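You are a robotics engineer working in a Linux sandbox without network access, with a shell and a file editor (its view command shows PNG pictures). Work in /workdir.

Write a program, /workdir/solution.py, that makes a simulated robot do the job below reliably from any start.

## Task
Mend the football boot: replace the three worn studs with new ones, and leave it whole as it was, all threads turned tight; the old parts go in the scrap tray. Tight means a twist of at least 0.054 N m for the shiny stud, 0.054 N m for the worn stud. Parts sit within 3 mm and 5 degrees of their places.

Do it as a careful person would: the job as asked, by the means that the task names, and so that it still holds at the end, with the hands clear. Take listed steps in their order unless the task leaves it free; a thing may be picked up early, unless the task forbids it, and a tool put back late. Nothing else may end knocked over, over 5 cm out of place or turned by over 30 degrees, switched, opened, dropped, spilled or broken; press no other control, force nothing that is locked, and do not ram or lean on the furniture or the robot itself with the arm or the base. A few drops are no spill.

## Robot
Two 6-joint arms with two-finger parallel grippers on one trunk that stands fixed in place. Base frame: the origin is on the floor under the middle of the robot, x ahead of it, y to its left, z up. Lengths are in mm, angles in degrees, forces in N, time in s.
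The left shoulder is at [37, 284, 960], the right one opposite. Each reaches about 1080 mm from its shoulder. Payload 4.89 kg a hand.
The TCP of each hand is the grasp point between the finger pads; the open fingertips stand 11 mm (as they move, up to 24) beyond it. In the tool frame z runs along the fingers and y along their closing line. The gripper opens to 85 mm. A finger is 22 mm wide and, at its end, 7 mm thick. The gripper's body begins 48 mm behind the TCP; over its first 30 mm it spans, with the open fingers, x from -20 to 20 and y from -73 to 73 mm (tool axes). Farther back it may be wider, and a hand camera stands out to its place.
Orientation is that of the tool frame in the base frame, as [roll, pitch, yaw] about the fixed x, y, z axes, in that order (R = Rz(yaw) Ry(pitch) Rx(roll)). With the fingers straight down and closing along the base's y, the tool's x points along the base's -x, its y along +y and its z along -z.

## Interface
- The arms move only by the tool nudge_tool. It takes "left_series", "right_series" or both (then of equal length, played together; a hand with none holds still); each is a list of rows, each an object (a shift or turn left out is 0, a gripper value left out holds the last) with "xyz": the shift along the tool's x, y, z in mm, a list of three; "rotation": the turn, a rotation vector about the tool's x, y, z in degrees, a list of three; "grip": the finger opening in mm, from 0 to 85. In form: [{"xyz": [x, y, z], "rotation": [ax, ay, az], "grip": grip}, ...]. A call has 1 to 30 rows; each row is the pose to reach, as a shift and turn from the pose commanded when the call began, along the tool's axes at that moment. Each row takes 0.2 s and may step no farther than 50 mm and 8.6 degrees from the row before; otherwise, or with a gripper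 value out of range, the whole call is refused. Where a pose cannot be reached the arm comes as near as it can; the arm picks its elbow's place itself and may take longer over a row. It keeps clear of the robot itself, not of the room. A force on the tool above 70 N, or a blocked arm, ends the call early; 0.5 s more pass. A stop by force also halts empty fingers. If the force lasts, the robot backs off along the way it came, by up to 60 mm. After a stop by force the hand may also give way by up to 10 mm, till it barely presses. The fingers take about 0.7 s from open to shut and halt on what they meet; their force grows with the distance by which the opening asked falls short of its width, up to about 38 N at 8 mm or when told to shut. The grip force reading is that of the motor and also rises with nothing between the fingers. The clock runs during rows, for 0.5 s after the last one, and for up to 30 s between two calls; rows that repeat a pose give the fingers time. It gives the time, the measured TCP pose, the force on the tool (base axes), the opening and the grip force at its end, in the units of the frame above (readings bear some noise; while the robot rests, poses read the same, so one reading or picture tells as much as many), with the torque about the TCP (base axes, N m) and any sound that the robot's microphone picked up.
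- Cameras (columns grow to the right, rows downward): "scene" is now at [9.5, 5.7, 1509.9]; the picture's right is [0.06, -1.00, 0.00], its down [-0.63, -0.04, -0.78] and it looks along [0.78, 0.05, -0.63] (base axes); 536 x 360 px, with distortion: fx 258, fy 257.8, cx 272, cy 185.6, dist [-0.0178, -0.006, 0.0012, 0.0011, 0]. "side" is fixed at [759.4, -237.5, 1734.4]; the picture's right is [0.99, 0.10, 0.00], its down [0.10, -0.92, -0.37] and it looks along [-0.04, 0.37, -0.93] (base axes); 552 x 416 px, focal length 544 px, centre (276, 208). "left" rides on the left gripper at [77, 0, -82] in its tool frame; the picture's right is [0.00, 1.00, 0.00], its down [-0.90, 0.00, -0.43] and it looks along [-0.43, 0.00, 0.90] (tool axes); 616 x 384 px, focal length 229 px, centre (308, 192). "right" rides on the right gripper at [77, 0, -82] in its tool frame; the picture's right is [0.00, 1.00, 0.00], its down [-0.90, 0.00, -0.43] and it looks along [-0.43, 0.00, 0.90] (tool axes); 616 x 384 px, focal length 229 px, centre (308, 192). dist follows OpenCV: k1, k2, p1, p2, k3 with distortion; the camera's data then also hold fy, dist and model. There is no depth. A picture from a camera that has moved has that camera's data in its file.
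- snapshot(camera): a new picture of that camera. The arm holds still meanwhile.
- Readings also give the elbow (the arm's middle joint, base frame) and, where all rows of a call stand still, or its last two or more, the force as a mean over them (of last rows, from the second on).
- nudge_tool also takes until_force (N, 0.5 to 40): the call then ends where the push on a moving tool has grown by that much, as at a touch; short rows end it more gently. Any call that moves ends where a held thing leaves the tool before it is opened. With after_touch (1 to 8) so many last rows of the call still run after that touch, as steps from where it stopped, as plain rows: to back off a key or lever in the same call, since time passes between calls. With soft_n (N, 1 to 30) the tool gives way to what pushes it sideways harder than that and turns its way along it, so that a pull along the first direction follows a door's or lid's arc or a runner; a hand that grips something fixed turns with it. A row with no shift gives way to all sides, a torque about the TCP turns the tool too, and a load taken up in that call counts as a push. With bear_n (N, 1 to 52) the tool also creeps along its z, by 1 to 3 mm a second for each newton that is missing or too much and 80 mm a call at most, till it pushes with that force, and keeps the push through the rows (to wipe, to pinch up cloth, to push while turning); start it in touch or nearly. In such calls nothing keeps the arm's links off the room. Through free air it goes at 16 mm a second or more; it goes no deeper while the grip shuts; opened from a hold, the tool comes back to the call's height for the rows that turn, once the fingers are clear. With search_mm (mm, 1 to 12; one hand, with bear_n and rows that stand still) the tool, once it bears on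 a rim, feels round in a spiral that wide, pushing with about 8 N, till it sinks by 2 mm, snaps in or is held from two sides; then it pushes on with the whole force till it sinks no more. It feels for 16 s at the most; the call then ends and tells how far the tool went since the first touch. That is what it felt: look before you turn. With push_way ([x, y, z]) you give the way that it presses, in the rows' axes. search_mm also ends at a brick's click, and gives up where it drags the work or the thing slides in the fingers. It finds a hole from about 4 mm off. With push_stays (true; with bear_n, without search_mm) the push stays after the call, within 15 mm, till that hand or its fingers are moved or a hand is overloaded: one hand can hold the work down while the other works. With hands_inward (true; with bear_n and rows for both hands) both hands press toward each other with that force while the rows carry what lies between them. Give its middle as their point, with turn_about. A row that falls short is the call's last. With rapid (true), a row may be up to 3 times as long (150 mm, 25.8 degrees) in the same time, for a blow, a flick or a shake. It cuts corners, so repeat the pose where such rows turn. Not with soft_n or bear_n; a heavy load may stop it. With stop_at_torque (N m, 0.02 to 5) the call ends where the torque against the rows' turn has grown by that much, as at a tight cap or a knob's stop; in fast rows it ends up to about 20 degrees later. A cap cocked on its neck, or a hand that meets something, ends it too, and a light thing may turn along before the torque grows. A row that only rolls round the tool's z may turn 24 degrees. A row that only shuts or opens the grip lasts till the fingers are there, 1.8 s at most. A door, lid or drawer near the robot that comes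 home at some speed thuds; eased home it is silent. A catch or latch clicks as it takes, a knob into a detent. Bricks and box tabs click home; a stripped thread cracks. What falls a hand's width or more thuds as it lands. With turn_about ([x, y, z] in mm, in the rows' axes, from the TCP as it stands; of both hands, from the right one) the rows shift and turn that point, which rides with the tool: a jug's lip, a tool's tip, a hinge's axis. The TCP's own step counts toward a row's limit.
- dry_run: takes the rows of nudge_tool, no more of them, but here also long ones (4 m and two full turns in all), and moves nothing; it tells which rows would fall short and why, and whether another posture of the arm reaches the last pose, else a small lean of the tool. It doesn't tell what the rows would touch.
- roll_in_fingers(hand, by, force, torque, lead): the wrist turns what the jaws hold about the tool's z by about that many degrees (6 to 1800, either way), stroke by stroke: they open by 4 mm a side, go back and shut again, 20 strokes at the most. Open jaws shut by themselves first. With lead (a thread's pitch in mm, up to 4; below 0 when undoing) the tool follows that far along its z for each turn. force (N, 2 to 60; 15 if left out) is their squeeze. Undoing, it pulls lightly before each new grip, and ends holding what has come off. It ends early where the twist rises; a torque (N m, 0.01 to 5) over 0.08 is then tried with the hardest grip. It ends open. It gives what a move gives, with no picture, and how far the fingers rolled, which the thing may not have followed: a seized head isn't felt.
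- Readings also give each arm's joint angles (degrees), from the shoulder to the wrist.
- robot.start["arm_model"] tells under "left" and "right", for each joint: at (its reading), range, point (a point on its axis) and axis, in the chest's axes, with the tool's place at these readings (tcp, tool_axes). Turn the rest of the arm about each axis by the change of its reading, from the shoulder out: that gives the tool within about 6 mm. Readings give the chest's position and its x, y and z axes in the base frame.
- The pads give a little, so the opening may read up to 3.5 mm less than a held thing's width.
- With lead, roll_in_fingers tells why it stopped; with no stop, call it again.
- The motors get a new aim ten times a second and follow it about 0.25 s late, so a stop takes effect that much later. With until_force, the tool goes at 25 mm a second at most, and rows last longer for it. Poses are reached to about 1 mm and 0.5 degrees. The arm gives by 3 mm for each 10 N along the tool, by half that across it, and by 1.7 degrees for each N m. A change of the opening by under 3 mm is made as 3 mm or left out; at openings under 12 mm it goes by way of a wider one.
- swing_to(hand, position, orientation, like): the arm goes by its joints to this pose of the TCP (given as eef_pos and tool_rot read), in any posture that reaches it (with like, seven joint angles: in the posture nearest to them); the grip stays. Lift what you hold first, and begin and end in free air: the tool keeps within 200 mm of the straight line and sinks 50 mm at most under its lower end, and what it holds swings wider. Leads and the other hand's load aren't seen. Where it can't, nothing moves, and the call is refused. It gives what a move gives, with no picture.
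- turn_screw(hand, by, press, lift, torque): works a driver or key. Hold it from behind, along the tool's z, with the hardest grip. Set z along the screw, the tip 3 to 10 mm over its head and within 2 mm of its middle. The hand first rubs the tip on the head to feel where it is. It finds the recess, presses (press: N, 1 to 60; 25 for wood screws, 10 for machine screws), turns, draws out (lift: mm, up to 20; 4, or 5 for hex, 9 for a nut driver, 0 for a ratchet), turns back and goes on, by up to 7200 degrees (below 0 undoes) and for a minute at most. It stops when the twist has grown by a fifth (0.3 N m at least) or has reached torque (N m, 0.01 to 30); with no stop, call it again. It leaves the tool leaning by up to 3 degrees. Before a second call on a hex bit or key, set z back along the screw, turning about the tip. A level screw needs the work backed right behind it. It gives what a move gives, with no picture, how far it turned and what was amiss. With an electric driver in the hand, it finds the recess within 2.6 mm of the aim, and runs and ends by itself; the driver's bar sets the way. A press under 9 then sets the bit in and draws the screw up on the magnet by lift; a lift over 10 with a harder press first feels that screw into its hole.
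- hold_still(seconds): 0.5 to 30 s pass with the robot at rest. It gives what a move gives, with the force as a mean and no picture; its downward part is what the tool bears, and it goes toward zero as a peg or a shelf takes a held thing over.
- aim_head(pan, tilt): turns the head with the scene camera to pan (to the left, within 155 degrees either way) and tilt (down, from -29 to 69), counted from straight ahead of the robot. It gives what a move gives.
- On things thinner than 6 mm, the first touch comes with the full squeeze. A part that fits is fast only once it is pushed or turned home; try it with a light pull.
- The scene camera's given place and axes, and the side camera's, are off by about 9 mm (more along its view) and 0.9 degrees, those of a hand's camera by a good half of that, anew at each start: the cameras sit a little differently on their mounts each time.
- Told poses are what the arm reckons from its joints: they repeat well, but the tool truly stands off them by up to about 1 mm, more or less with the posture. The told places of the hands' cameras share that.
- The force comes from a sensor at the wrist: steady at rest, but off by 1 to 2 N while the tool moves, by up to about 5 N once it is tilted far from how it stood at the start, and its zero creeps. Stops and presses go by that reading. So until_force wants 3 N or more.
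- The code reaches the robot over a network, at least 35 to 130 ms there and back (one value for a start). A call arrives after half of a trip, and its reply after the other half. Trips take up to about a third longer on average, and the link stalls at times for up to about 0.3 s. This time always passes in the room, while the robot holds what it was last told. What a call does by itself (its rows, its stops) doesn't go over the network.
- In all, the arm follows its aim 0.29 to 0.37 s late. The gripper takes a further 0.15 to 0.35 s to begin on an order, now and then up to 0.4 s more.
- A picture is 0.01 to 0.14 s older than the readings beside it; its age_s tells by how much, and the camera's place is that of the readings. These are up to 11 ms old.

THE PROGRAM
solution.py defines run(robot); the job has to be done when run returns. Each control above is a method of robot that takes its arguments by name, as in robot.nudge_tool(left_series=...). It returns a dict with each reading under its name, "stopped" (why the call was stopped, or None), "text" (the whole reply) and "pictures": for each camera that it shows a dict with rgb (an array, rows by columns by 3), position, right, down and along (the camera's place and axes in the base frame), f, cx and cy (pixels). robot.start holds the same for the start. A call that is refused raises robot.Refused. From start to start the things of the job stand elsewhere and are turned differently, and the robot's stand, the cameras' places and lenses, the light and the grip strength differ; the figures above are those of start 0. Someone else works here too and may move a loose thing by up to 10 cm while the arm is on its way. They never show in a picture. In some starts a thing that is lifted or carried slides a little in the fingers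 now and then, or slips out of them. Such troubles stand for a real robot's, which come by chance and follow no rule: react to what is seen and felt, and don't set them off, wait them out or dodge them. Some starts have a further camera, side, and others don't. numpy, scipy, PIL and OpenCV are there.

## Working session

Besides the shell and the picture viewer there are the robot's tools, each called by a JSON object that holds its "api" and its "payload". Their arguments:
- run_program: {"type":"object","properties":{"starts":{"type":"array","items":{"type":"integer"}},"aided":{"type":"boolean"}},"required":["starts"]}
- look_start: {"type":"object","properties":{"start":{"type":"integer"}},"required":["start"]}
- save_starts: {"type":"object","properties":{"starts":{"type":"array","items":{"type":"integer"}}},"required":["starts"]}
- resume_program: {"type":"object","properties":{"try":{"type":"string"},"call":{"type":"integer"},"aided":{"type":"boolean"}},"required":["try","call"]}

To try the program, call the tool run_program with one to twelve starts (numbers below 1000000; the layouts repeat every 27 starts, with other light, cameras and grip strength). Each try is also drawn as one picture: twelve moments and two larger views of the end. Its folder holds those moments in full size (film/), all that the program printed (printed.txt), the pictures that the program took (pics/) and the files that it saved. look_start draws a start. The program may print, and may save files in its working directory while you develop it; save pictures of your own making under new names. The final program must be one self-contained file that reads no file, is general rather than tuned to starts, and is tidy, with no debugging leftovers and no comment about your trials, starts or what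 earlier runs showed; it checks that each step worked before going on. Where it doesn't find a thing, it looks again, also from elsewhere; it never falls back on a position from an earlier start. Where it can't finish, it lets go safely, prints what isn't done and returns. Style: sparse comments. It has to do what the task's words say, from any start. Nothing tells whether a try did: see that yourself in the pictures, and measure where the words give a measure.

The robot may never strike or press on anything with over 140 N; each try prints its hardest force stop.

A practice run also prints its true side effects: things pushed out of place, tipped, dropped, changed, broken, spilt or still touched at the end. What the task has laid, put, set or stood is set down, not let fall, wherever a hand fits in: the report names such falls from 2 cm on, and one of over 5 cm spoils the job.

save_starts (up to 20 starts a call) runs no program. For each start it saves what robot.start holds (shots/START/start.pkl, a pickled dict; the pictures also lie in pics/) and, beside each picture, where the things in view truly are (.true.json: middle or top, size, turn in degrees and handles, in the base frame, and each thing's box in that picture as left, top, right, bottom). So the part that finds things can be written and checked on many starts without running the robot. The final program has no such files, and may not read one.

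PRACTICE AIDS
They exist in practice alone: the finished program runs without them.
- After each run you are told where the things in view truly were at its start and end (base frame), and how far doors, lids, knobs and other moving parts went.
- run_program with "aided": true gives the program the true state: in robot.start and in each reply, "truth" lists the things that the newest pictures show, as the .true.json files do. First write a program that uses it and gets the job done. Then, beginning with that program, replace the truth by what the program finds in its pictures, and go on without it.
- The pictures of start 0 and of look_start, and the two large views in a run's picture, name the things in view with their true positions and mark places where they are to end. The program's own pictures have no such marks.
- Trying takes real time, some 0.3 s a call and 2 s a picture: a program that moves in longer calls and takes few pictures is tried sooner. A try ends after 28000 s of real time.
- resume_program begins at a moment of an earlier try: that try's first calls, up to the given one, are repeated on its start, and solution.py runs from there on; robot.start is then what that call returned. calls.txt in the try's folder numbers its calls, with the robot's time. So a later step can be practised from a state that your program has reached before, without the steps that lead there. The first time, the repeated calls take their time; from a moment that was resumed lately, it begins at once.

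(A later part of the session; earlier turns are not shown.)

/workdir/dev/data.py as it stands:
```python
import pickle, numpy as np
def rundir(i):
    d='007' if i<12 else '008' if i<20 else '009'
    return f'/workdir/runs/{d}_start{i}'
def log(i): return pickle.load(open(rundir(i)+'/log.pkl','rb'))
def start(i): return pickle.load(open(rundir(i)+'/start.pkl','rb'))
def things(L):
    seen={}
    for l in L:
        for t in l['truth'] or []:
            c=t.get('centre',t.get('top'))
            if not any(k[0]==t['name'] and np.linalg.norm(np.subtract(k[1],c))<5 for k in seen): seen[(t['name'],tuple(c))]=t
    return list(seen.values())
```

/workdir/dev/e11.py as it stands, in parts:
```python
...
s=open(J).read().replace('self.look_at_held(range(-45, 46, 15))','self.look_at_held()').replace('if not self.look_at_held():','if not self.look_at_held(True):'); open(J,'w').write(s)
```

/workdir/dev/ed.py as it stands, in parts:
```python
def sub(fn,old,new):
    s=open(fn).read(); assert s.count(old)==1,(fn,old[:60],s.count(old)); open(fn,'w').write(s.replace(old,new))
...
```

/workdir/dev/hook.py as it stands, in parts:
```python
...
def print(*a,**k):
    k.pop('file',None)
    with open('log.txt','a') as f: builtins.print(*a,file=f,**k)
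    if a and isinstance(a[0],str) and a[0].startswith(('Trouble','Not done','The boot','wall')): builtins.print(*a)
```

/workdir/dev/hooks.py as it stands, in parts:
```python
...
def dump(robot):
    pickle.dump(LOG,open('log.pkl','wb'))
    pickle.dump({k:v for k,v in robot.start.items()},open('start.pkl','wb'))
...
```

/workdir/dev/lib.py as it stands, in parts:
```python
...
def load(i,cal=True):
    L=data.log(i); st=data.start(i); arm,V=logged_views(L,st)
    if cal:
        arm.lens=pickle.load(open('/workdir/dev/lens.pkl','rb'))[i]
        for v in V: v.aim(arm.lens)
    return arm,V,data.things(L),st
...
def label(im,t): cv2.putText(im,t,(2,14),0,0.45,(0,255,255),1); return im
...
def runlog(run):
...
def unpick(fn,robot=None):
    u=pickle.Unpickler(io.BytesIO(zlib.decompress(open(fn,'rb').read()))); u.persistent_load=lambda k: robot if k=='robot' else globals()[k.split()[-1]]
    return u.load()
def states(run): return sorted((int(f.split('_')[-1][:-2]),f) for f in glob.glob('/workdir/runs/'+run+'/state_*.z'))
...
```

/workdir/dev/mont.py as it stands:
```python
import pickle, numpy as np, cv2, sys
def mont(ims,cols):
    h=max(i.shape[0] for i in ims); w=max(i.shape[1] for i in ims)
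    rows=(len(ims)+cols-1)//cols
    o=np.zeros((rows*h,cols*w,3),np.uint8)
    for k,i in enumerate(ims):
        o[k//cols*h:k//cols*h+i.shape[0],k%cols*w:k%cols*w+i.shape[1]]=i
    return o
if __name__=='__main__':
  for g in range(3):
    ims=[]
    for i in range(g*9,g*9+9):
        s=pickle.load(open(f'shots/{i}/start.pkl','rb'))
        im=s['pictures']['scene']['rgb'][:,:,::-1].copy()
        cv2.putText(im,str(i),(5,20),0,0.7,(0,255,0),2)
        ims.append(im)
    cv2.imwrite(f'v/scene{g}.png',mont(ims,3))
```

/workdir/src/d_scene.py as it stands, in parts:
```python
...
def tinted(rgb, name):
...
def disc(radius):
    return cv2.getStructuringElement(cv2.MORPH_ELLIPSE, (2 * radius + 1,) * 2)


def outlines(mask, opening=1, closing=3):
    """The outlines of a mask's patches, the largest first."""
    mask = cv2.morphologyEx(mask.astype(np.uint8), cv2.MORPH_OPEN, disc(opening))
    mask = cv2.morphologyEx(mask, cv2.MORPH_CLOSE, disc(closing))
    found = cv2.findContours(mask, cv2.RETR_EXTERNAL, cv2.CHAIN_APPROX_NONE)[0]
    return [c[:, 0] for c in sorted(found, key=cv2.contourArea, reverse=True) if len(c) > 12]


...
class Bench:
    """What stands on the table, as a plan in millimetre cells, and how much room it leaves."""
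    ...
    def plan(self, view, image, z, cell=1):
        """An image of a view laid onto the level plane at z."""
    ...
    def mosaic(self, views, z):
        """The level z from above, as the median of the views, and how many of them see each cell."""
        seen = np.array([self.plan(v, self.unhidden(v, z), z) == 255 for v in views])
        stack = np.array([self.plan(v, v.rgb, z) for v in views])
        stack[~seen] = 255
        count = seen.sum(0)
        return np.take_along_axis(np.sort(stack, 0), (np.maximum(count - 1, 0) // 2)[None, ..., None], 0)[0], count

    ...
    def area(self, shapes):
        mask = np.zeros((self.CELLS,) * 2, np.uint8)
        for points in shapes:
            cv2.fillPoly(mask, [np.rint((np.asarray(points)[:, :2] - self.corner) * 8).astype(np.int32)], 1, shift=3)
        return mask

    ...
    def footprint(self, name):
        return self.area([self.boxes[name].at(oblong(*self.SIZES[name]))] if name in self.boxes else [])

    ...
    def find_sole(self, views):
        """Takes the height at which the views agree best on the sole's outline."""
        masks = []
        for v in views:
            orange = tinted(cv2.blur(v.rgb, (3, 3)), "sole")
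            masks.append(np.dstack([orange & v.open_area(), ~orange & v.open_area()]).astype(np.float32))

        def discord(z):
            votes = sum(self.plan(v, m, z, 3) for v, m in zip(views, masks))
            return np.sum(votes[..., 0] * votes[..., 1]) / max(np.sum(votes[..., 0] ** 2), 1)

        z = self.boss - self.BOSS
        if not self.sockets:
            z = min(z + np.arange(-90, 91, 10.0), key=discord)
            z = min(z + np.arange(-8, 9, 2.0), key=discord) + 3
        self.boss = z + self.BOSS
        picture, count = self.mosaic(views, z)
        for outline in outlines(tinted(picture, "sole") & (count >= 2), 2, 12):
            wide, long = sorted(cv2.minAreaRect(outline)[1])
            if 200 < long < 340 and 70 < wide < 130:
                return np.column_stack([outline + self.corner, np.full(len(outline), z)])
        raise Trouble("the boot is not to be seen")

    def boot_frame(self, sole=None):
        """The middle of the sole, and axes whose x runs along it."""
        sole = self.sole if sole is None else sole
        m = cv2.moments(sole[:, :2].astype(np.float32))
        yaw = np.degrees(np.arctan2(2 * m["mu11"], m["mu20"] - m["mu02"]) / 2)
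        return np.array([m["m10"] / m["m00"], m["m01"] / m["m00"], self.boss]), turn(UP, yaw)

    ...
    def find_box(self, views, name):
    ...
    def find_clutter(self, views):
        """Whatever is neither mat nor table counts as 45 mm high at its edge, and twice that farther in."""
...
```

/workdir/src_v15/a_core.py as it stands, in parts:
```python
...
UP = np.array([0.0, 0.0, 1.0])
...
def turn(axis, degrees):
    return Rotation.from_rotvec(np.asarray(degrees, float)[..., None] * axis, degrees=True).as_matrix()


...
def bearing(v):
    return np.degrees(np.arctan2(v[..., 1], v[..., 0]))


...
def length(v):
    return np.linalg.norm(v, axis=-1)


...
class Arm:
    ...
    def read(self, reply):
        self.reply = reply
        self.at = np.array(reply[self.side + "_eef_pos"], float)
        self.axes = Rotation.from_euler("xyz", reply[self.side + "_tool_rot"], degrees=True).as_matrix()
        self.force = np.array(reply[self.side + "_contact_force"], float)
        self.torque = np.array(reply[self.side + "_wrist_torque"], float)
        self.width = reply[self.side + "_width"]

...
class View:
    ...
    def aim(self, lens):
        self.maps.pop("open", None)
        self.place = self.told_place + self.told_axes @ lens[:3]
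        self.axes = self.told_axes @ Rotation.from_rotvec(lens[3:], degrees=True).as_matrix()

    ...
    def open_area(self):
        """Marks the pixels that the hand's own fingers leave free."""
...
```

View /workdir/v/m.png

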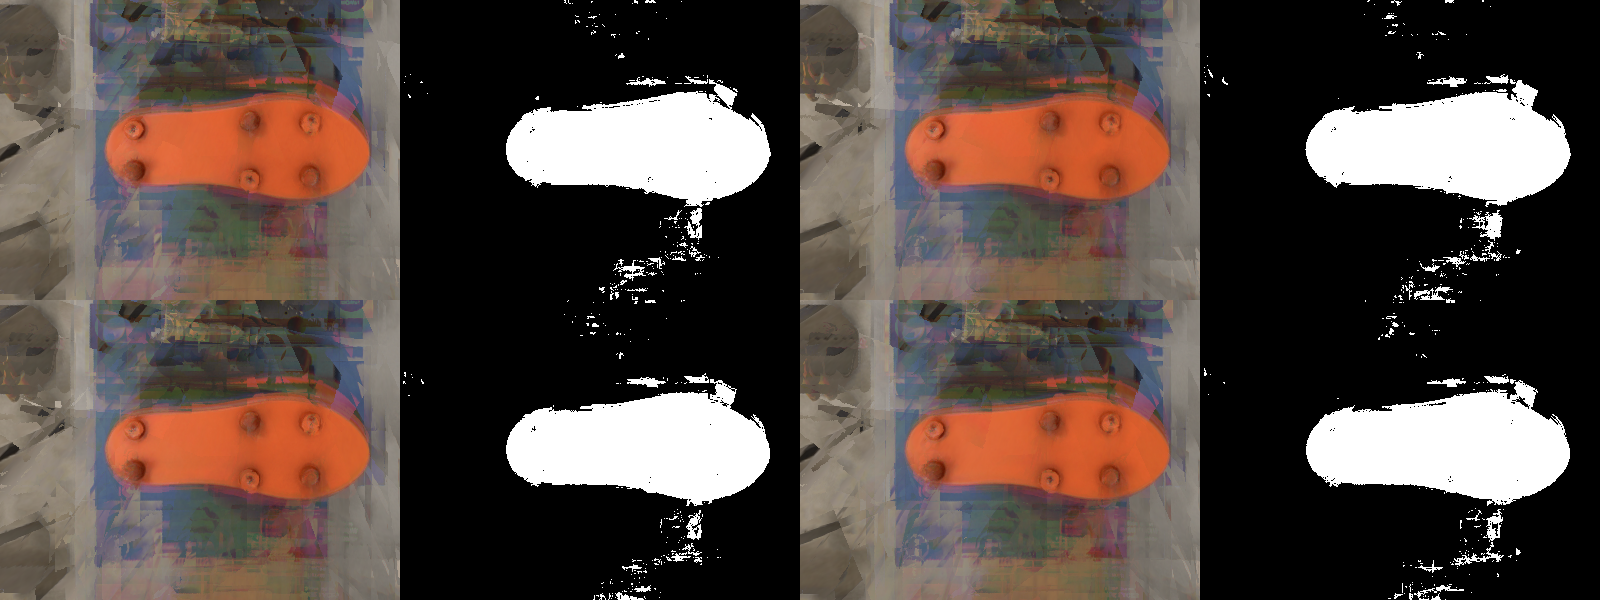

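```bash
cd /workdir; cp -r src src_v16; cd dev; cat > surveys.py <<'EOF'
from lib import *
def surveys(run):
    L,view=runlog(run); out=[]
    for side in ('left','right'):
        G=[l for l in L if l['cam']==side and l['state'][side+'_width']>80]
        groups=[]
        for l in G:
            if groups and l['n']-groups[-1][-1]['n']<=3 and len(groups[-1])<14: groups[-1].append(l)
            else: groups.append([l])
        out+=[(side,g) for g in groups if len(g)>=10]
    return out,view
def boot_pose(run):
    st=data.start(int(run.split('start')[1])%27); L=data.log(int(run.split('start')[1])%27); T=data.things(L)
    w=[np.array(t['centre']) for t in T if t['name']=='worn stud']
    b=[t for t in T if t['name']=='football boot'][0]
    yaw=-45. if int(run.split('start')[1])%27==16 else 0.
    return np.mean(w,0)*[1,1,0],turn(UP,yaw)
RUNS=sorted(os.path.basename(d) for p in ('016','017','020') for d in glob.glob('/workdir/runs/%s_*'%p))
EOF
cat > t_sole.py <<'EOF'
from surveys import *
ims=[]
for run in RUNS:
    S,view=surveys(run); p,R=boot_pose(run); res=[]
    for side,g in S:
        V=[view(l) for l in g]
        for mode in (0,1):
            B=Bench(np.r_[p[:2]+[10,-12],880.] if mode==0 else np.r_[p[:2],901.5])
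            if mode==0:
                lens=V[0].arm.lens; [v.aim(np.zeros(6)) for v in V]
            else:
                [v.aim(lens) for v in V]; B.sockets=[1]
            try:
                o=B.find_sole(V[:6] if mode==0 else V); m,ax=B.boot_frame(o)
                loc=(o-p)@R
                res.append('%s %d: z%.0f c%s a%.1f %s'%(side[0],mode,B.boss,((m-p)@R)[:2].round(),(bearing((R.T@ax)[:,0])+90)%180-90,np.round(sorted(cv2.minAreaRect(o[:,:2].astype(np.float32))[1]))))
                if mode:
                    im=np.zeros((170,300,3),np.uint8); cv2.polylines(im,[np.rint(loc[:,:2]+[150,85]).astype(np.int32)],True,(255,255,255)); ims.append(label(im,run[4:]))
            except Trouble as t: res.append('%s %d: FAIL'%(side[0],mode))
    print(run,' | '.join(res),flush=True)
cv2.imwrite('/workdir/v/m.png',cv2.resize(mont(ims,8),None,fx=0.7,fy=0.7,interpolation=cv2.INTER_AREA))
EOF
OMP_NUM_THREADS=1 python t_sole.py > /tmp/sole_old.txt; cut -c1-230 /tmp/sole_old.txt | head -40
```

```text
016_start30 l 0: z893 c[17.  6.] a0.1 [104. 268.] | l 1: z902 c[10.  7.] a1.2 [102. 262.] | r 0: z903 c[6. 5.] a1.0 [105. 263.] | r 1: z902 c[9. 8.] a-0.3 [104. 262.]
016_start34 l 0: z899 c[18. -0.] a1.1 [119. 269.] | l 1: z902 c[12. 10.] a1.6 [113. 263.] | r 0: z899 c[ 7. 12.] a0.9 [101. 267.] | r 1: z902 c[8. 8.] a0.2 [101. 263.]
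016_start36 l 0: z901 c[10.  2.] a0.2 [ 96. 257.] | l 1: z902 c[12.  4.] a1.2 [100. 261.] | r 0: z895 c[12. 12.] a1.3 [105. 277.] | r 1: z902 c[8. 7.] a0.4 [104. 261.]
016_start37 l 0: z897 c[3. 4.] a-0.2 [ 96. 260.] | l 1: z902 c[10.  5.] a1.1 [ 97. 261.] | r 0: z901 c[11. 10.] a0.8 [ 96. 255.] | r 1: z902 c[12.  3.] a1.0 [109. 261.]
016_start44 l 0: z903 c[9. 9.] a1.2 [112. 263.] | l 1: z902 c[11.  8.] a0.7 [107. 262.] | r 0: z901 c[3. 7.] a0.1 [101. 262.] | r 1: z902 c[10.  8.] a0.0 [107. 264.]
016_start46 l 0: z901 c[10.  9.] a1.0 [104. 271.] | l 1: z902 c[12.  8.] a1.5 [104. 261.]
016_start47 l 0: z895 c[8. 9.] a0.3 [108. 275.] | l 1: z902 c[12.  7.] a1.1 [103. 262.] | r 0: z897 c[11. 11.] a1.2 [104. 273.] | r 1: z902 c[10.  7.] a0.6 [106. 262.]
016_start48 l 0: z901 c[13.  3.] a0.8 [ 99. 259.] | l 1: z902 c[8. 6.] a2.7 [106. 262.] | r 0: FAIL | r 1: z902 c[9. 6.] a1.4 [102. 262.]
016_start49 l 0: z893 c[14. -1.] a1.5 [105. 283.] | l 1: z902 c[11.  6.] a1.4 [103. 265.] | r 0: z899 c[10.  5.] a0.9 [103. 267.] | r 1: z902 c[14.  6.] a0.7 [104. 264.]
016_start50 l 0: z901 c[15.  9.] a1.3 [102. 268.] | l 1: z902 c[10.  5.] a1.5 [101. 264.] | r 0: z899 c[10. 10.] a1.7 [ 99. 261.] | r 1: z902 c[8. 5.] a1.0 [106. 263.]
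016_start67 l 0: z893 c[18. 10.] a1.4 [107. 281.] | l 1: z902 c[9. 5.] a1.5 [107. 263.] | r 0: z901 c[9. 7.] a1.2 [ 97. 258.] | r 1: z902 c[10.  5.] a1.3 [101. 263.]
016_start68 l 0: z897 c[12. -1.] a0.9 [100. 268.] | l 1: z902 c[9. 4.] a1.7 [104. 262.] | r 0: z899 c[15. 11.] a0.8 [102. 261.] | r 1: z902 c[10.  5.] a1.7 [114. 263.]
017_start113 l 0: z907 c[ 9. -2.] a1.2 [ 97. 258.] | l 1: z902 c[12.  9.] a1.0 [102. 262.] | r 0: z901 c[12.  2.] a0.8 [ 93. 252.] | r 1: z902 c[10.  6.] a0.4 [100. 263.]
017_start114 l 0: z895 c[14.  2.] a1.4 [106. 274.] | l 1: z902 c[9. 3.] a2.0 [105. 265.] | r 0: z901 c[8. 3.] a0.5 [ 98. 259.] | r 1: z902 c[14.  4.] a-0.7 [106. 263.]
017_start119 l 0: z897 c[11.  6.] a0.5 [ 99. 265.] | l 1: z902 c[12.  6.] a1.5 [100. 261.]
017_start120 l 0: z901 c[11.  3.] a0.9 [100. 266.] | l 1: z902 c[11.  8.] a1.3 [106. 262.] | r 0: z901 c[14.  6.] a0.7 [ 99. 262.] | r 1: z902 c[10.  8.] a0.9 [102. 265.]
017_start123 l 0: z901 c[10.  3.] a0.6 [101. 268.] | l 1: z902 c[10.  4.] a1.0 [102. 264.] | r 0: z903 c[5. 6.] a0.2 [102. 263.] | r 1: z902 c[12.  4.] a1.3 [124. 262.]
017_start124 r 0: z903 c[9. 5.] a1.5 [104. 264.] | r 1: z902 c[11.  4.] a1.2 [101. 262.]
017_start126 l 0: z901 c[12.  2.] a1.0 [100. 267.] | l 1: z902 c[8. 4.] a1.7 [ 98. 260.]
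017_start129 l 0: z901 c[11.  5.] a1.5 [101. 266.] | l 1: z902 c[8. 6.] a2.2 [100. 262.]
017_start132 l 0: z897 c[8. 9.] a-0.0 [102. 269.] | l 1: z902 c[11.  8.] a0.9 [104. 262.] | r 0: z901 c[12.  2.] a0.6 [100. 259.] | r 1: z902 c[8. 8.] a-0.2 [104. 262.]
017_start133 l 0: z901 c[9. 9.] a0.2 [ 98. 261.] | l 1: z902 c[10.  7.] a1.4 [101. 264.]
017_start134 l 0: z905 c[ 7. 11.] a1.2 [101. 258.] | l 1: z902 c[10.  5.] a1.3 [103. 263.] | r 0: z899 c[14.  7.] a1.3 [101. 264.] | r 1: z902 c[10.  4.] a0.6 [114. 263.]
017_start136 l 0: z899 c[16.  7.] a1.7 [ 99. 259.] | l 1: z902 c[9. 6.] a1.1 [103. 260.]
020_start200 l 0: z899 c[11.  6.] a1.0 [100. 263.] | l 1: z902 c[8. 4.] a2.5 [104. 261.]
020_start201 l 0: z895 c[12.  9.] a0.3 [107. 273.] | l 1: z902 c[12.  8.] a1.6 [109. 263.] | r 0: z899 c[11.  7.] a0.9 [ 99. 265.] | r 1: z902 c[7. 7.] a-0.1 [ 99. 264.]
020_start202 l 0: z901 c[9. 9.] a1.9 [101. 264.] | l 1: z902 c[8. 5.] a2.2 [100. 263.] | r 0: z897 c[12.  4.] a1.2 [102. 268.] | r 1: z902 c[6. 6.] a1.8 [105. 265.]
020_start203 l 0: z899 c[9. 9.] a0.8 [ 96. 256.] | l 1: z902 c[12.  6.] a1.5 [101. 261.] | r 0: z901 c[8. 8.] a1.3 [ 94. 253.] | r 1: z902 c[10.  5.] a1.6 [ 99. 260.]
020_start204 l 0: z905 c[16.  5.] a1.8 [101. 266.] | l 1: z902 c[9. 6.] a1.0 [100. 262.] | r 0: z897 c[14. 10.] a1.1 [104. 269.] | r 1: z902 c[9. 7.] a-0.2 [107. 261.]
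020_start205 r 0: z901 c[14. 11.] a1.2 [101. 266.] | r 1: z902 c[13.  5.] a1.6 [116. 264.]
020_start206 l 0: z907 c[8. 5.] a0.7 [ 97. 260.] | l 1: z902 c[11.  8.] a0.6 [ 99. 262.] | r 0: z893 c[24.  5.] a0.6 [117. 277.] | r 1: z902 c[8. 7.] a0.6 [104. 260.]
020_start207 l 0: z897 c[15.  5.] a1.1 [105. 279.] | l 1: z902 c[10.  6.] a0.9 [102. 262.]
020_start208 l 0: z899 c[10.  7.] a1.2 [102. 267.] | l 1: z902 c[8. 6.] a1.6 [100. 260.] | r 0: z897 c[8. 4.] a2.3 [104. 279.] | r 1: z902 c[9. 6.] a1.3 [ 98. 263.]
020_start209 l 0: z903 c[8. 2.] a0.9 [ 99. 254.] | l 1: z902 c[10.  9.] a1.4 [105. 263.] | r 0: z897 c[ 8. 13.] a1.3 [102. 270.] | r 1: z902 c[10.  6.] a1.3 [120. 265.]
020_start210 l 0: z901 c[10.  9.] a0.2 [103. 267.] | l 1: z902 c[12.  6.] a1.1 [107. 262.]
020_start211 l 0: z897 c[15.  8.] a1.4 [103. 270.] | l 1: z902 c[9. 5.] a1.7 [104. 262.] | r 0: z901 c[9. 7.] a0.4 [104. 257.] | r 1: FAIL | r 0: z903 c[9. 7.] a0.6 [ 97. 257.] | r 1: FAIL | r 0: z903 c[9. 6.] a0.5 [ 97. 258.] | r
```

View /workdir/v/m.png

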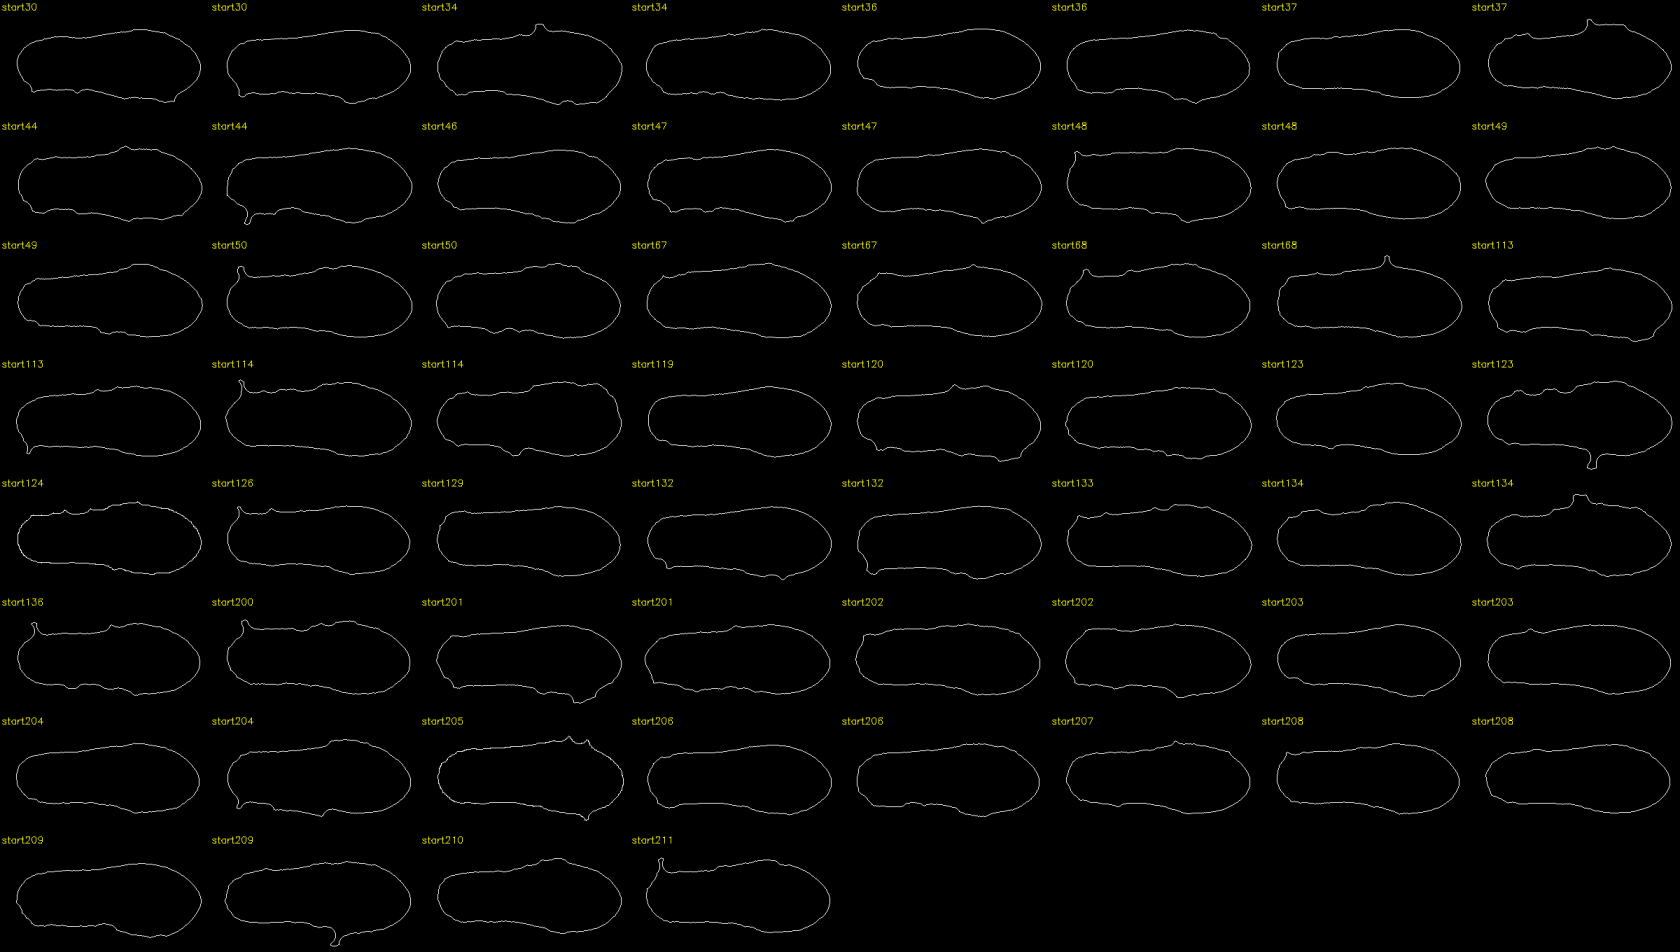

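```bash
cd /workdir/dev; cat ed.py; cat > e1.py <<'EOF'
from ed import *
sub(D,'''        def discord(z):
            votes = sum(self.plan(v, m, z, 3) for v, m in zip(views, masks))
            return np.sum(votes[..., 0] * votes[..., 1]) / max(np.sum(votes[..., 0] ** 2), 1)
''','''        def votes(z, cell):
            return cv2.split(sum(self.plan(v, m, z, cell) for v, m in zip(views, masks)))

        def discord(z):
            ayes, noes = votes(z, 3)
            return np.sum(ayes * noes) / max(np.sum(ayes ** 2), 1)
''')
sub(D,'''        picture, count = self.mosaic(views, z)
        for outline in outlines(tinted(picture, "sole") & (count >= 2), 2, 12):
''','''        ayes, noes = votes(z, 1)
        patches = self.area([outline + self.corner for outline in outlines(ayes > 1.3 * noes + 1, 2, 12)])
        for outline in outlines(patches, 22, 1):
''')
EOF
python e1.py; OMP_NUM_THREADS=1 python t_sole.py > /tmp/sole_new.txt; cut -c1-200 /tmp/sole_new.txt | head -40
```

```text
def sub(fn,old,new):
    s=open(fn).read(); assert s.count(old)==1,(fn,old[:60],s.count(old)); open(fn,'w').write(s.replace(old,new))
def span(fn,a,b,new):
    s=open(fn).read(); assert s.count(a)==1,(fn,a,s.count(a)); i=s.index(a); j=s.index(b,i) if b else len(s); open(fn,'w').write(s[:i]+new+s[j:])
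A,B,C,D,P,T,J=('/workdir/src/'+n+'.py' for n in 'a_core b_fit c_calib d_scene e_plan f_turn g_job'.split())
016_start30 l 0: z893 c[18.  7.] a-0.3 [103. 265.] | l 1: z902 c[11.  6.] a1.1 [ 97. 259.] | r 0: z903 c[7. 4.] a1.6 [102. 261.] | r 1: z902 c[11.  7.] a0.7 [ 97. 259.]
016_start34 l 0: z899 c[19.  1.] a0.2 [103. 262.] | l 1: z902 c[11.  9.] a0.8 [ 98. 262.] | r 0: z899 c[10. 12.] a0.2 [ 99. 258.] | r 1: z902 c[9. 8.] a1.0 [ 97. 261.]
016_start36 l 0: z901 c[13.  3.] a0.2 [ 99. 244.] | l 1: z902 c[20.  5.] a1.1 [ 97. 243.] | r 0: z895 c[12. 12.] a1.5 [103. 274.] | r 1: z902 c[9. 7.] a0.8 [ 96. 260.]
016_start37 l 0: z897 c[8. 3.] a2.2 [ 92. 248.] | l 1: z902 c[10.  5.] a1.1 [ 95. 259.] | r 0: z901 c[10. 10.] a1.1 [ 97. 256.] | r 1: z902 c[13.  5.] a1.6 [ 98. 259.]
016_start44 l 0: z903 c[9. 9.] a1.3 [ 99. 260.] | l 1: z902 c[12.  8.] a0.9 [ 98. 261.] | r 0: z901 c[7. 7.] a0.2 [ 98. 258.] | r 1: z902 c[12.  7.] a1.0 [ 98. 261.]
016_start46 l 0: z901 c[10.  9.] a0.9 [ 99. 267.] | l 1: z902 c[13.  8.] a0.2 [ 97. 258.]
016_start47 l 0: z895 c[7. 9.] a0.1 [105. 274.] | l 1: z902 c[17.  7.] a1.7 [ 98. 253.] | r 0: z897 c[11. 11.] a1.2 [102. 271.] | r 1: z902 c[10.  7.] a0.9 [ 98. 263.]
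016_start48 l 0: z901 c[13.  2.] a1.1 [ 97. 257.] | l 1: z902 c[11.  6.] a1.5 [ 97. 261.] | r 0: z887 c[13. 14.] a0.9 [106. 284.] | r 1: z902 c[11.  7.] a1.3 [ 98. 261.]
016_start49 l 0: z893 c[16. -2.] a1.9 [104. 274.] | l 1: z902 c[11.  7.] a1.3 [ 97. 261.] | r 0: z899 c[9. 4.] a1.7 [102. 266.] | r 1: z902 c[13.  6.] a1.4 [ 97. 262.]
016_start50 l 0: z901 c[14. 10.] a1.6 [100. 263.] | l 1: z902 c[12.  6.] a1.1 [ 98. 262.] | r 0: z899 c[ 9. 11.] a1.7 [ 98. 258.] | r 1: z902 c[9. 6.] a1.3 [ 98. 261.]
016_start67 l 0: z893 c[14. 10.] a1.6 [106. 271.] | l 1: z902 c[11.  6.] a1.0 [ 98. 261.] | r 0: z901 c[9. 6.] a1.7 [ 95. 255.] | r 1: z902 c[11.  5.] a1.2 [ 97. 260.]
016_start68 l 0: z897 c[12. -1.] a0.8 [ 99. 265.] | l 1: z902 c[10.  6.] a1.3 [ 97. 259.] | r 0: z899 c[15. 11.] a1.0 [ 98. 258.] | r 1: z902 c[11.  6.] a1.4 [ 97. 261.]
017_start113 l 0: z907 c[13. -2.] a0.4 [ 95. 244.] | l 1: z902 c[13.  8.] a1.1 [ 98. 259.] | r 0: z901 c[13.  1.] a0.8 [ 92. 249.] | r 1: z902 c[10.  6.] a1.0 [ 97. 261.]
017_start114 l 0: z895 c[14.  2.] a1.0 [102. 271.] | l 1: z902 c[11.  5.] a0.9 [ 97. 261.] | r 0: z901 c[7. 2.] a1.3 [ 98. 253.] | r 1: z902 c[12.  6.] a1.1 [ 98. 261.]
017_start119 l 0: z897 c[12.  6.] a0.7 [ 97. 263.] | l 1: z902 c[11.  5.] a1.2 [ 96. 259.]
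017_start120 l 0: z901 c[12.  3.] a0.7 [100. 262.] | l 1: z902 c[11.  8.] a1.2 [ 98. 259.] | r 0: z901 c[15.  7.] a1.8 [ 97. 259.] | r 1: z902 c[11.  7.] a1.1 [ 97. 260.]
017_start123 l 0: z901 c[10.  3.] a0.3 [ 99. 265.] | l 1: z902 c[10.  4.] a0.9 [ 97. 261.] | r 0: z903 c[4. 5.] a0.8 [ 98. 260.] | r 1: z902 c[12.  4.] a1.3 [ 98. 261.]
017_start124 r 0: z903 c[10.  4.] a1.3 [ 97. 262.] | r 1: z902 c[11.  4.] a1.4 [ 97. 260.]
017_start126 l 0: z901 c[18.  2.] a1.2 [ 98. 252.] | l 1: z902 c[10.  4.] a1.4 [ 95. 257.]
017_start129 l 0: z901 c[12.  5.] a1.7 [ 98. 264.] | l 1: z902 c[10.  6.] a1.3 [ 96. 260.]
017_start132 l 0: z897 c[8. 9.] a0.1 [102. 266.] | l 1: z902 c[16.  7.] a0.8 [ 98. 253.] | r 0: z901 c[13.  2.] a0.7 [ 97. 258.] | r 1: z902 c[11.  6.] a1.0 [ 96. 259.]
017_start133 l 0: z901 c[10.  8.] a0.8 [ 98. 258.] | l 1: z902 c[11.  8.] a1.4 [ 97. 261.]
017_start134 l 0: z905 c[ 8. 11.] a0.6 [ 96. 254.] | l 1: z902 c[11.  6.] a1.1 [ 96. 260.] | r 0: z899 c[15.  7.] a1.9 [ 99. 262.] | r 1: z902 c[10.  6.] a1.3 [ 98. 261.]
017_start136 l 0: z899 c[19.  7.] a2.2 [ 96. 250.] | l 1: z902 c[13.  6.] a1.8 [ 96. 257.]
020_start200 l 0: z899 c[14.  6.] a1.3 [ 97. 258.] | l 1: z902 c[11.  6.] a1.3 [ 96. 258.]
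020_start201 l 0: z895 c[10.  9.] a-0.3 [103. 270.] | l 1: z902 c[12.  8.] a1.1 [ 98. 261.] | r 0: z899 c[12.  8.] a0.8 [ 98. 264.] | r 1: z902 c[9. 6.] a0.7 [ 96. 260.]
020_start202 l 0: z901 c[10.  9.] a1.9 [ 97. 262.] | l 1: z902 c[9. 6.] a1.6 [ 97. 260.] | r 0: z897 c[13.  4.] a1.2 [ 99. 264.] | r 1: z902 c[9. 7.] a1.4 [ 96. 261.]
020_start203 l 0: z899 c[10.  9.] a1.1 [ 95. 253.] | l 1: z902 c[12.  6.] a1.4 [ 96. 260.] | r 0: z901 c[9. 8.] a1.6 [ 93. 250.] | r 1: z902 c[11.  6.] a1.6 [ 96. 258.]
020_start204 l 0: z905 c[14.  4.] a1.5 [ 98. 261.] | l 1: z902 c[9. 5.] a1.0 [ 96. 259.] | r 0: z897 c[12. 11.] a1.5 [102. 266.] | r 1: z902 c[10.  6.] a1.3 [ 98. 259.]
020_start205 r 0: z901 c[13. 11.] a1.8 [ 98. 261.] | r 1: z902 c[12.  6.] a1.3 [ 98. 263.]
020_start206 l 0: z907 c[14.  4.] a1.1 [ 93. 244.] | l 1: z902 c[12.  7.] a0.8 [ 98. 262.] | r 0: z893 c[25.  6.] a0.6 [ 95. 270.] | r 1: z902 c[9. 6.] a1.3 [ 96. 259.]
020_start207 l 0: z897 c[16.  5.] a1.4 [101. 274.] | l 1: z902 c[10.  6.] a1.0 [ 96. 259.]
020_start208 l 0: z899 c[11.  7.] a1.0 [ 99. 265.] | l 1: z902 c[9. 5.] a1.4 [ 96. 259.] | r 0: z897 c[8. 4.] a1.8 [103. 273.] | r 1: z902 c[9. 6.] a1.2 [ 97. 260.]
020_start209 l 0: z903 c[10.  3.] a0.9 [ 97. 243.] | l 1: z902 c[10.  9.] a1.0 [103. 261.] | r 0: z897 c[ 8. 12.] a0.8 [ 99. 259.] | r 1: z902 c[10.  6.] a1.2 [ 97. 261.]
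020_start210 l 0: z901 c[9. 8.] a0.3 [101. 263.] | l 1: z902 c[12.  6.] a1.4 [ 96. 259.]
020_start211 l 0: z897 c[14.  7.] a1.4 [100. 267.] | l 1: z902 c[10.  6.] a1.0 [ 96. 258.] | r 0: z901 c[8. 6.] a0.7 [ 98. 256.] | r 1: z902 c[12.  5.] a1.2 [ 99. 262.] | r 0: z903 c[8. 6.] a0.6 [ 96.
```

View /workdir/v/m.png

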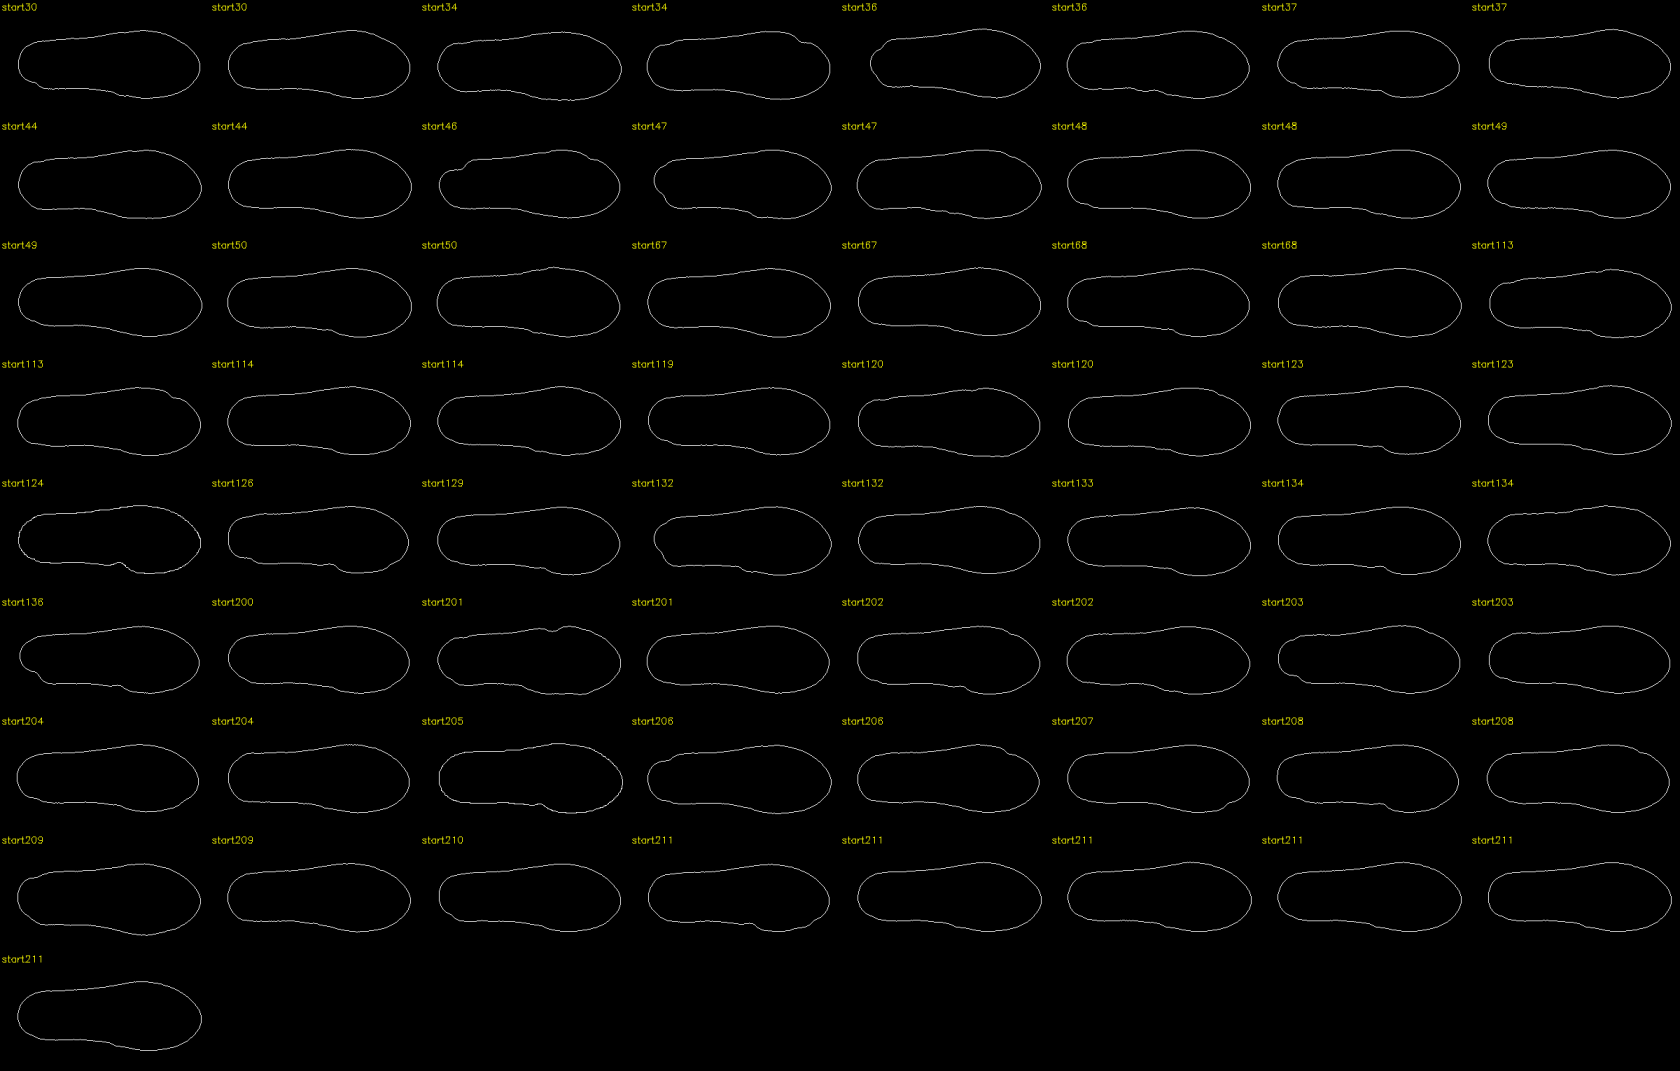

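```bash
cd /workdir/dev; cat > t_sole2.py <<'EOF'
from surveys import *
# cache votes and median mask, then score variants against the consensus shape
import pickle
C=[]
for run in RUNS:
    S,view=surveys(run); p,R=boot_pose(run)
    for side,g in S:
        V=[view(l) for l in g]; B=Bench(np.r_[p[:2],901.5]); z=897.5
        masks=[]
        for v in V:
            o=tinted(cv2.blur(v.rgb,(3,3)),'sole'); masks.append(np.dstack([o&v.open_area(),~o&v.open_area()]).astype(np.float32))
        a,n=cv2.split(sum(B.plan(v,m,z,1) for v,m in zip(V,masks)))
        pic,count=B.mosaic(V,z); med=(tinted(pic,'sole')&(count>=2)).astype(np.float32)
        M=np.c_[R[:2,:2],(p[:2]-B.corner)-R[:2,:2]@[200,130]]
        w=lambda im: cv2.warpAffine(im,M,(400,260),flags=cv2.INTER_LINEAR|cv2.WARP_INVERSE_MAP).astype(np.float16)
        C.append((run,side,w(a),w(n),w(med)))
pickle.dump(C,open('/tmp/votes.pkl','wb'))
EOF
OMP_NUM_THREADS=1 python t_sole2.py; cat > t_sole3.py <<'EOF'
from lib import *
C=pickle.load(open('/tmp/votes.pkl','rb'))
def final(mask,cl=12,op=22):
    m=np.zeros(mask.shape,np.uint8); cv2.fillPoly(m,[o.astype(np.int32) for o in outlines(mask,2,cl)],1)
    o=outlines(m,op,1)[0]; m[:]=0; cv2.fillPoly(m,[o.astype(np.int32)],1); return m
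ref=(np.mean([final(c[2].astype(float)>0.9*c[3]+1) for c in C],0)>0.5).astype(np.uint8)
out=cv2.distanceTransform(1-ref,cv2.DIST_L2,5); ins=cv2.distanceTransform(ref,cv2.DIST_L2,5)
for name,f in [('med',lambda c:c[4]>0.5)]+[('v%.1f+%.1f'%(k,b),lambda c,k=k,b=b:c[2].astype(float)>k*c[3]+b) for k,b in((1.3,1),(1,0.5),(0.8,1),(0.7,0.5),(0.6,1),(0.5,0.5))]:
  for cl,op in ((12,22),(12,28),(20,28)):
    ms=[final(f(c),cl,op) for c in C]; e=np.array([[(out*m).max(),(ins*(1-m)).max()] for m in ms])
    print(name,cl,op,'over',np.percentile(e[:,0],[50,90,100]).round(1),'bite',np.percentile(e[:,1],[50,90,100]).round(1))
EOF
OMP_NUM_THREADS=1 python t_sole3.py
```

```text
med 12 22 over [ 7.2 13.6 24.6] bite [2.  4.  7.6]
med 12 28 over [ 7.  12.8 24.2] bite [2.2 4.  7.6]
med 20 28 over [ 7.  15.2 25.6] bite [2.  3.6 6.6]
v1.3+1.0 12 22 over [2. 3. 6.] bite [ 5.   9.6 16.8]
v1.3+1.0 12 28 over [2.  3.  5.8] bite [ 5.   9.6 19.8]
v1.3+1.0 20 28 over [2.  3.1 5.8] bite [ 4.   7.3 15.8]
v1.0+0.5 12 22 over [4.  7.  8.4] bite [2.8 5.  8.6]
v1.0+0.5 12 28 over [4.  6.8 8.4] bite [3.  5.  8.6]
v1.0+0.5 20 28 over [4.  7.  8.4] bite [2.8 5.  8. ]
v0.8+1.0 12 22 over [5.  7.  8.4] bite [2.2 4.8 8. ]
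v0.8+1.0 12 28 over [5.  7.  8.4] bite [2.2 4.8 8. ]
v0.8+1.0 20 28 over [5.  7.  8.4] bite [2.2 4.4 7.6]
v0.7+0.5 12 22 over [ 6.   8.  10.6] bite [2.  4.  7.6]
v0.7+0.5 12 28 over [ 6.   8.  10.2] bite [2.  4.  7.6]
v0.7+0.5 20 28 over [ 6.   8.4 10.2] bite [2.  3.8 6.4]
v0.6+1.0 12 22 over [ 6.2  8.  10.6] bite [2.  4.  7.6]
v0.6+1.0 12 28 over [ 6.   8.  10.2] bite [2.  4.  7.6]
v0.6+1.0 20 28 over [ 6.   8.4 10.2] bite [2.  3.6 6.4]
v0.5+0.5 12 22 over [ 7.4  9.5 15. ] bite [1.  2.9 4.2]
v0.5+0.5 12 28 over [ 7.4  9.2 14. ] bite [1.  2.9 4.2]
v0.5+0.5 20 28 over [ 7.4  9.2 16.4] bite [1.  2.6 3.2]
```

```bash
cd /workdir/dev; sed -i 's/ayes > 1.3 \* noes + 1, 2, 12/ayes > 0.6 * noes + 1, 2, 12/' ../src/d_scene.py; OMP_NUM_THREADS=1 python t_sole.py > /tmp/sole_new.txt; grep -c FAIL /tmp/sole_new.txt; python - <<'EOF'
import re,numpy as np
for f in ('old','new'):
  t=open('/tmp/sole_%s.txt'%f).read()
  for m in '01':
    r=np.array([[float(x) for x in (a,*b.split(),c,*d.split())] for a,b,c,d in re.findall(m+r': z(\d+) c\[(.*?)\] a(\S+) \[(.*?)\]',t)])
    print(f,m,len(r),r.min(0),r.max(0),r.std(0).round(1))
EOF
```

```text
0
old 0 64 [ 8.93e+02  3.00e+00 -2.00e+00 -2.00e-01  9.30e+01  2.52e+02] [907.   24.   13.    2.3 119.  283. ] [3.2 3.6 3.4 0.5 4.6 7. ]
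old 1 60 [ 9.02e+02  6.00e+00  3.00e+00 -7.00e-01  9.70e+01  2.60e+02] [902.   14.   10.    2.7 124.  265. ] [0.  1.7 1.6 0.7 5.1 1.3]
new 0 65 [ 8.87e+02  4.00e+00 -1.00e+00 -5.00e-01  9.30e+01  2.50e+02] [907.   24.   13.    1.8 111.  287. ] [3.5 3.4 3.4 0.5 3.5 8. ]
new 1 65 [ 9.02e+02  8.00e+00  2.00e+00 -2.00e-01  9.70e+01  2.60e+02] [902.   13.   11.    2.1 107.  264. ] [0.  1.3 2.1 0.5 2.7 1.1]
```

```bash
cd /workdir/dev; cat > t_col.py <<'EOF'
from surveys import *
rows={k:[] for k in ('sole','tray','rack','mat')}
for run in RUNS:
    S,view=surveys(run); st=states(run); 
    B=unpick(st[2][1]).bench
    for side,g in S[:3]:
        V=[view(l) for l in g]
        for name,z,area in (('sole',B.boss-4,cv2.erode(B.area([B.sole]),disc(14))),('tray',B.mat+4,cv2.erode(B.footprint('tray'),disc(15))),('rack',B.mat+20,cv2.erode(B.footprint('rack'),disc(5))),('mat',B.mat,cv2.erode(B.mat_area,disc(15))*(cv2.dilate(B.footprint('plate')|B.footprint('tray')|B.footprint('rack'),disc(15))==0))):
            pic,count=B.mosaic(V,z); hsv=cv2.cvtColor(pic,cv2.COLOR_RGB2HSV_FULL).astype(float); hsv[...,0]*=180/256; hsv[...,0]-=180*(hsv[...,0]>160)
            a=(area>0)&(count>1)
            rows[name].append([*np.median(hsv[a],0),tinted(pic,name)[a].mean()])
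for k,r in rows.items():
    r=np.array(r); print(k,'min',r.min(0),'mean',r.mean(0),'max',r.max(0),'sd',r.std(0))
EOF
OMP_NUM_THREADS=1 python t_col.py
```

```text
sole min [  7.73 175.   156.     0.96] mean [  8.15 194.82 198.87   0.98] max [  9.14 209.   252.     1.  ] sd [ 0.37  6.05 20.87  0.01]
tray min [  0.   158.    92.     0.75] mean [  1.57 184.26 137.34   0.93] max [  2.81 201.   179.     1.  ] sd [ 0.54  9.24 22.48  0.09]
rack min [ 14.06 120.   133.     0.92] mean [ 16.53 137.19 179.32   0.99] max [ 18.98 159.   243.     1.  ] sd [ 0.85  9.28 22.24  0.01]
mat min [108.98  76.    92.     0.95] mean [109.93 109.53 117.98   0.99] max [112.5 135.  161.    1. ] sd [ 0.75 11.99 15.64  0.01]
```

```bash
cd /workdir/dev; cat > t_box.py <<'EOF'
from surveys import *
import lib
def make(tr,rk,ms):
    def tinted(rgb,name):
        low, high = {"sole": ((4, 110, 90), (13, 255, 255)), "sole from afar": ((5, 150, 100), (12, 255, 255)),
                 "tray": ((-8, 130, 30), (tr, 255, 255)), "mat": ((100, ms, 30), (120, 255, 255)),
                 "rack": ((rk, 85, 90), (26, 200, 255))}[name]
        hsv = cv2.cvtColor(rgb, cv2.COLOR_RGB2HSV).astype(int)
        hsv[..., 0] -= 180 * (hsv[..., 0] > 160)
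        return np.all((hsv >= low) & (hsv <= high), -1)
    return tinted
res={}
for run in RUNS:
    S,view=surveys(run); st=states(run); B0=unpick(st[2][1]).bench
    for side,g in S[:2]:
        V=[view(l) for l in g]
        T={t['name']:t for l in g for t in l['truth'] or []}
        B=copy.copy(B0); mos={}
        def mosaic(views,z,B=B,mos=mos):
            if z not in mos: mos[z]=Bench.mosaic(B,views,z)
            return mos[z]
        B.mosaic=mosaic
        for key in ((3,14,65),(4,13,55),(5,12,48)):
            lib.tinted=make(*key); B.boxes={'plate':B0.boxes['plate']}; B.blocks={}
            e=[]
            for name in('rack','tray'):
                b=B.find_box(V,name); e+=[length((b.place-B0.boxes[name].place)[:2]),b.score] if b and name in B0.boxes else [99,0]
            B.find_clutter(V); e+=[B.mat_area.sum()/1000,(B.blocks['clutter'][0]<=0).sum()/1000]
            res.setdefault(key,[]).append(e)
for k,r in res.items():
    r=np.array(r); print(k,'miss',(r[:,0]==99).sum(),(r[:,2]==99).sum()); print(np.percentile(r,[0,5,50,95,100],axis=0))
EOF
OMP_NUM_THREADS=1 timeout 560 python t_box.py
```

```text
(3, 14, 65) miss 0 0
[[  0.03   1.07   0.     0.79 130.35  73.51]
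 [  0.06   1.12   0.5    0.87 130.86  77.46]
 [  0.23   1.46   1.3    0.93 132.59  83.72]
 [  1.22   1.63   3.36   0.95 134.04  96.7 ]
 [  2.33   1.77   4.14   0.97 134.71 119.26]]
(4, 13, 55) miss 0 0
[[  0.02   1.07   0.     0.79 131.17  73.51]
 [  0.06   1.12   0.5    0.87 131.34  77.46]
 [  0.24   1.46   1.3    0.93 133.15  83.72]
 [  1.21   1.63   3.34   0.95 134.66  96.7 ]
 [  2.33   1.77   4.14   0.97 135.88 119.26]]
(5, 12, 48) miss 0 0
[[  0.02   1.07   0.     0.79 131.23  73.51]
 [  0.06   1.12   0.5    0.87 131.81  77.46]
 [  0.22   1.46   1.3    0.93 133.67  83.72]
 [  1.21   1.63   3.34   0.95 135.22  96.7 ]
 [  2.33   1.77   4.14   0.97 137.06 119.02]]
```

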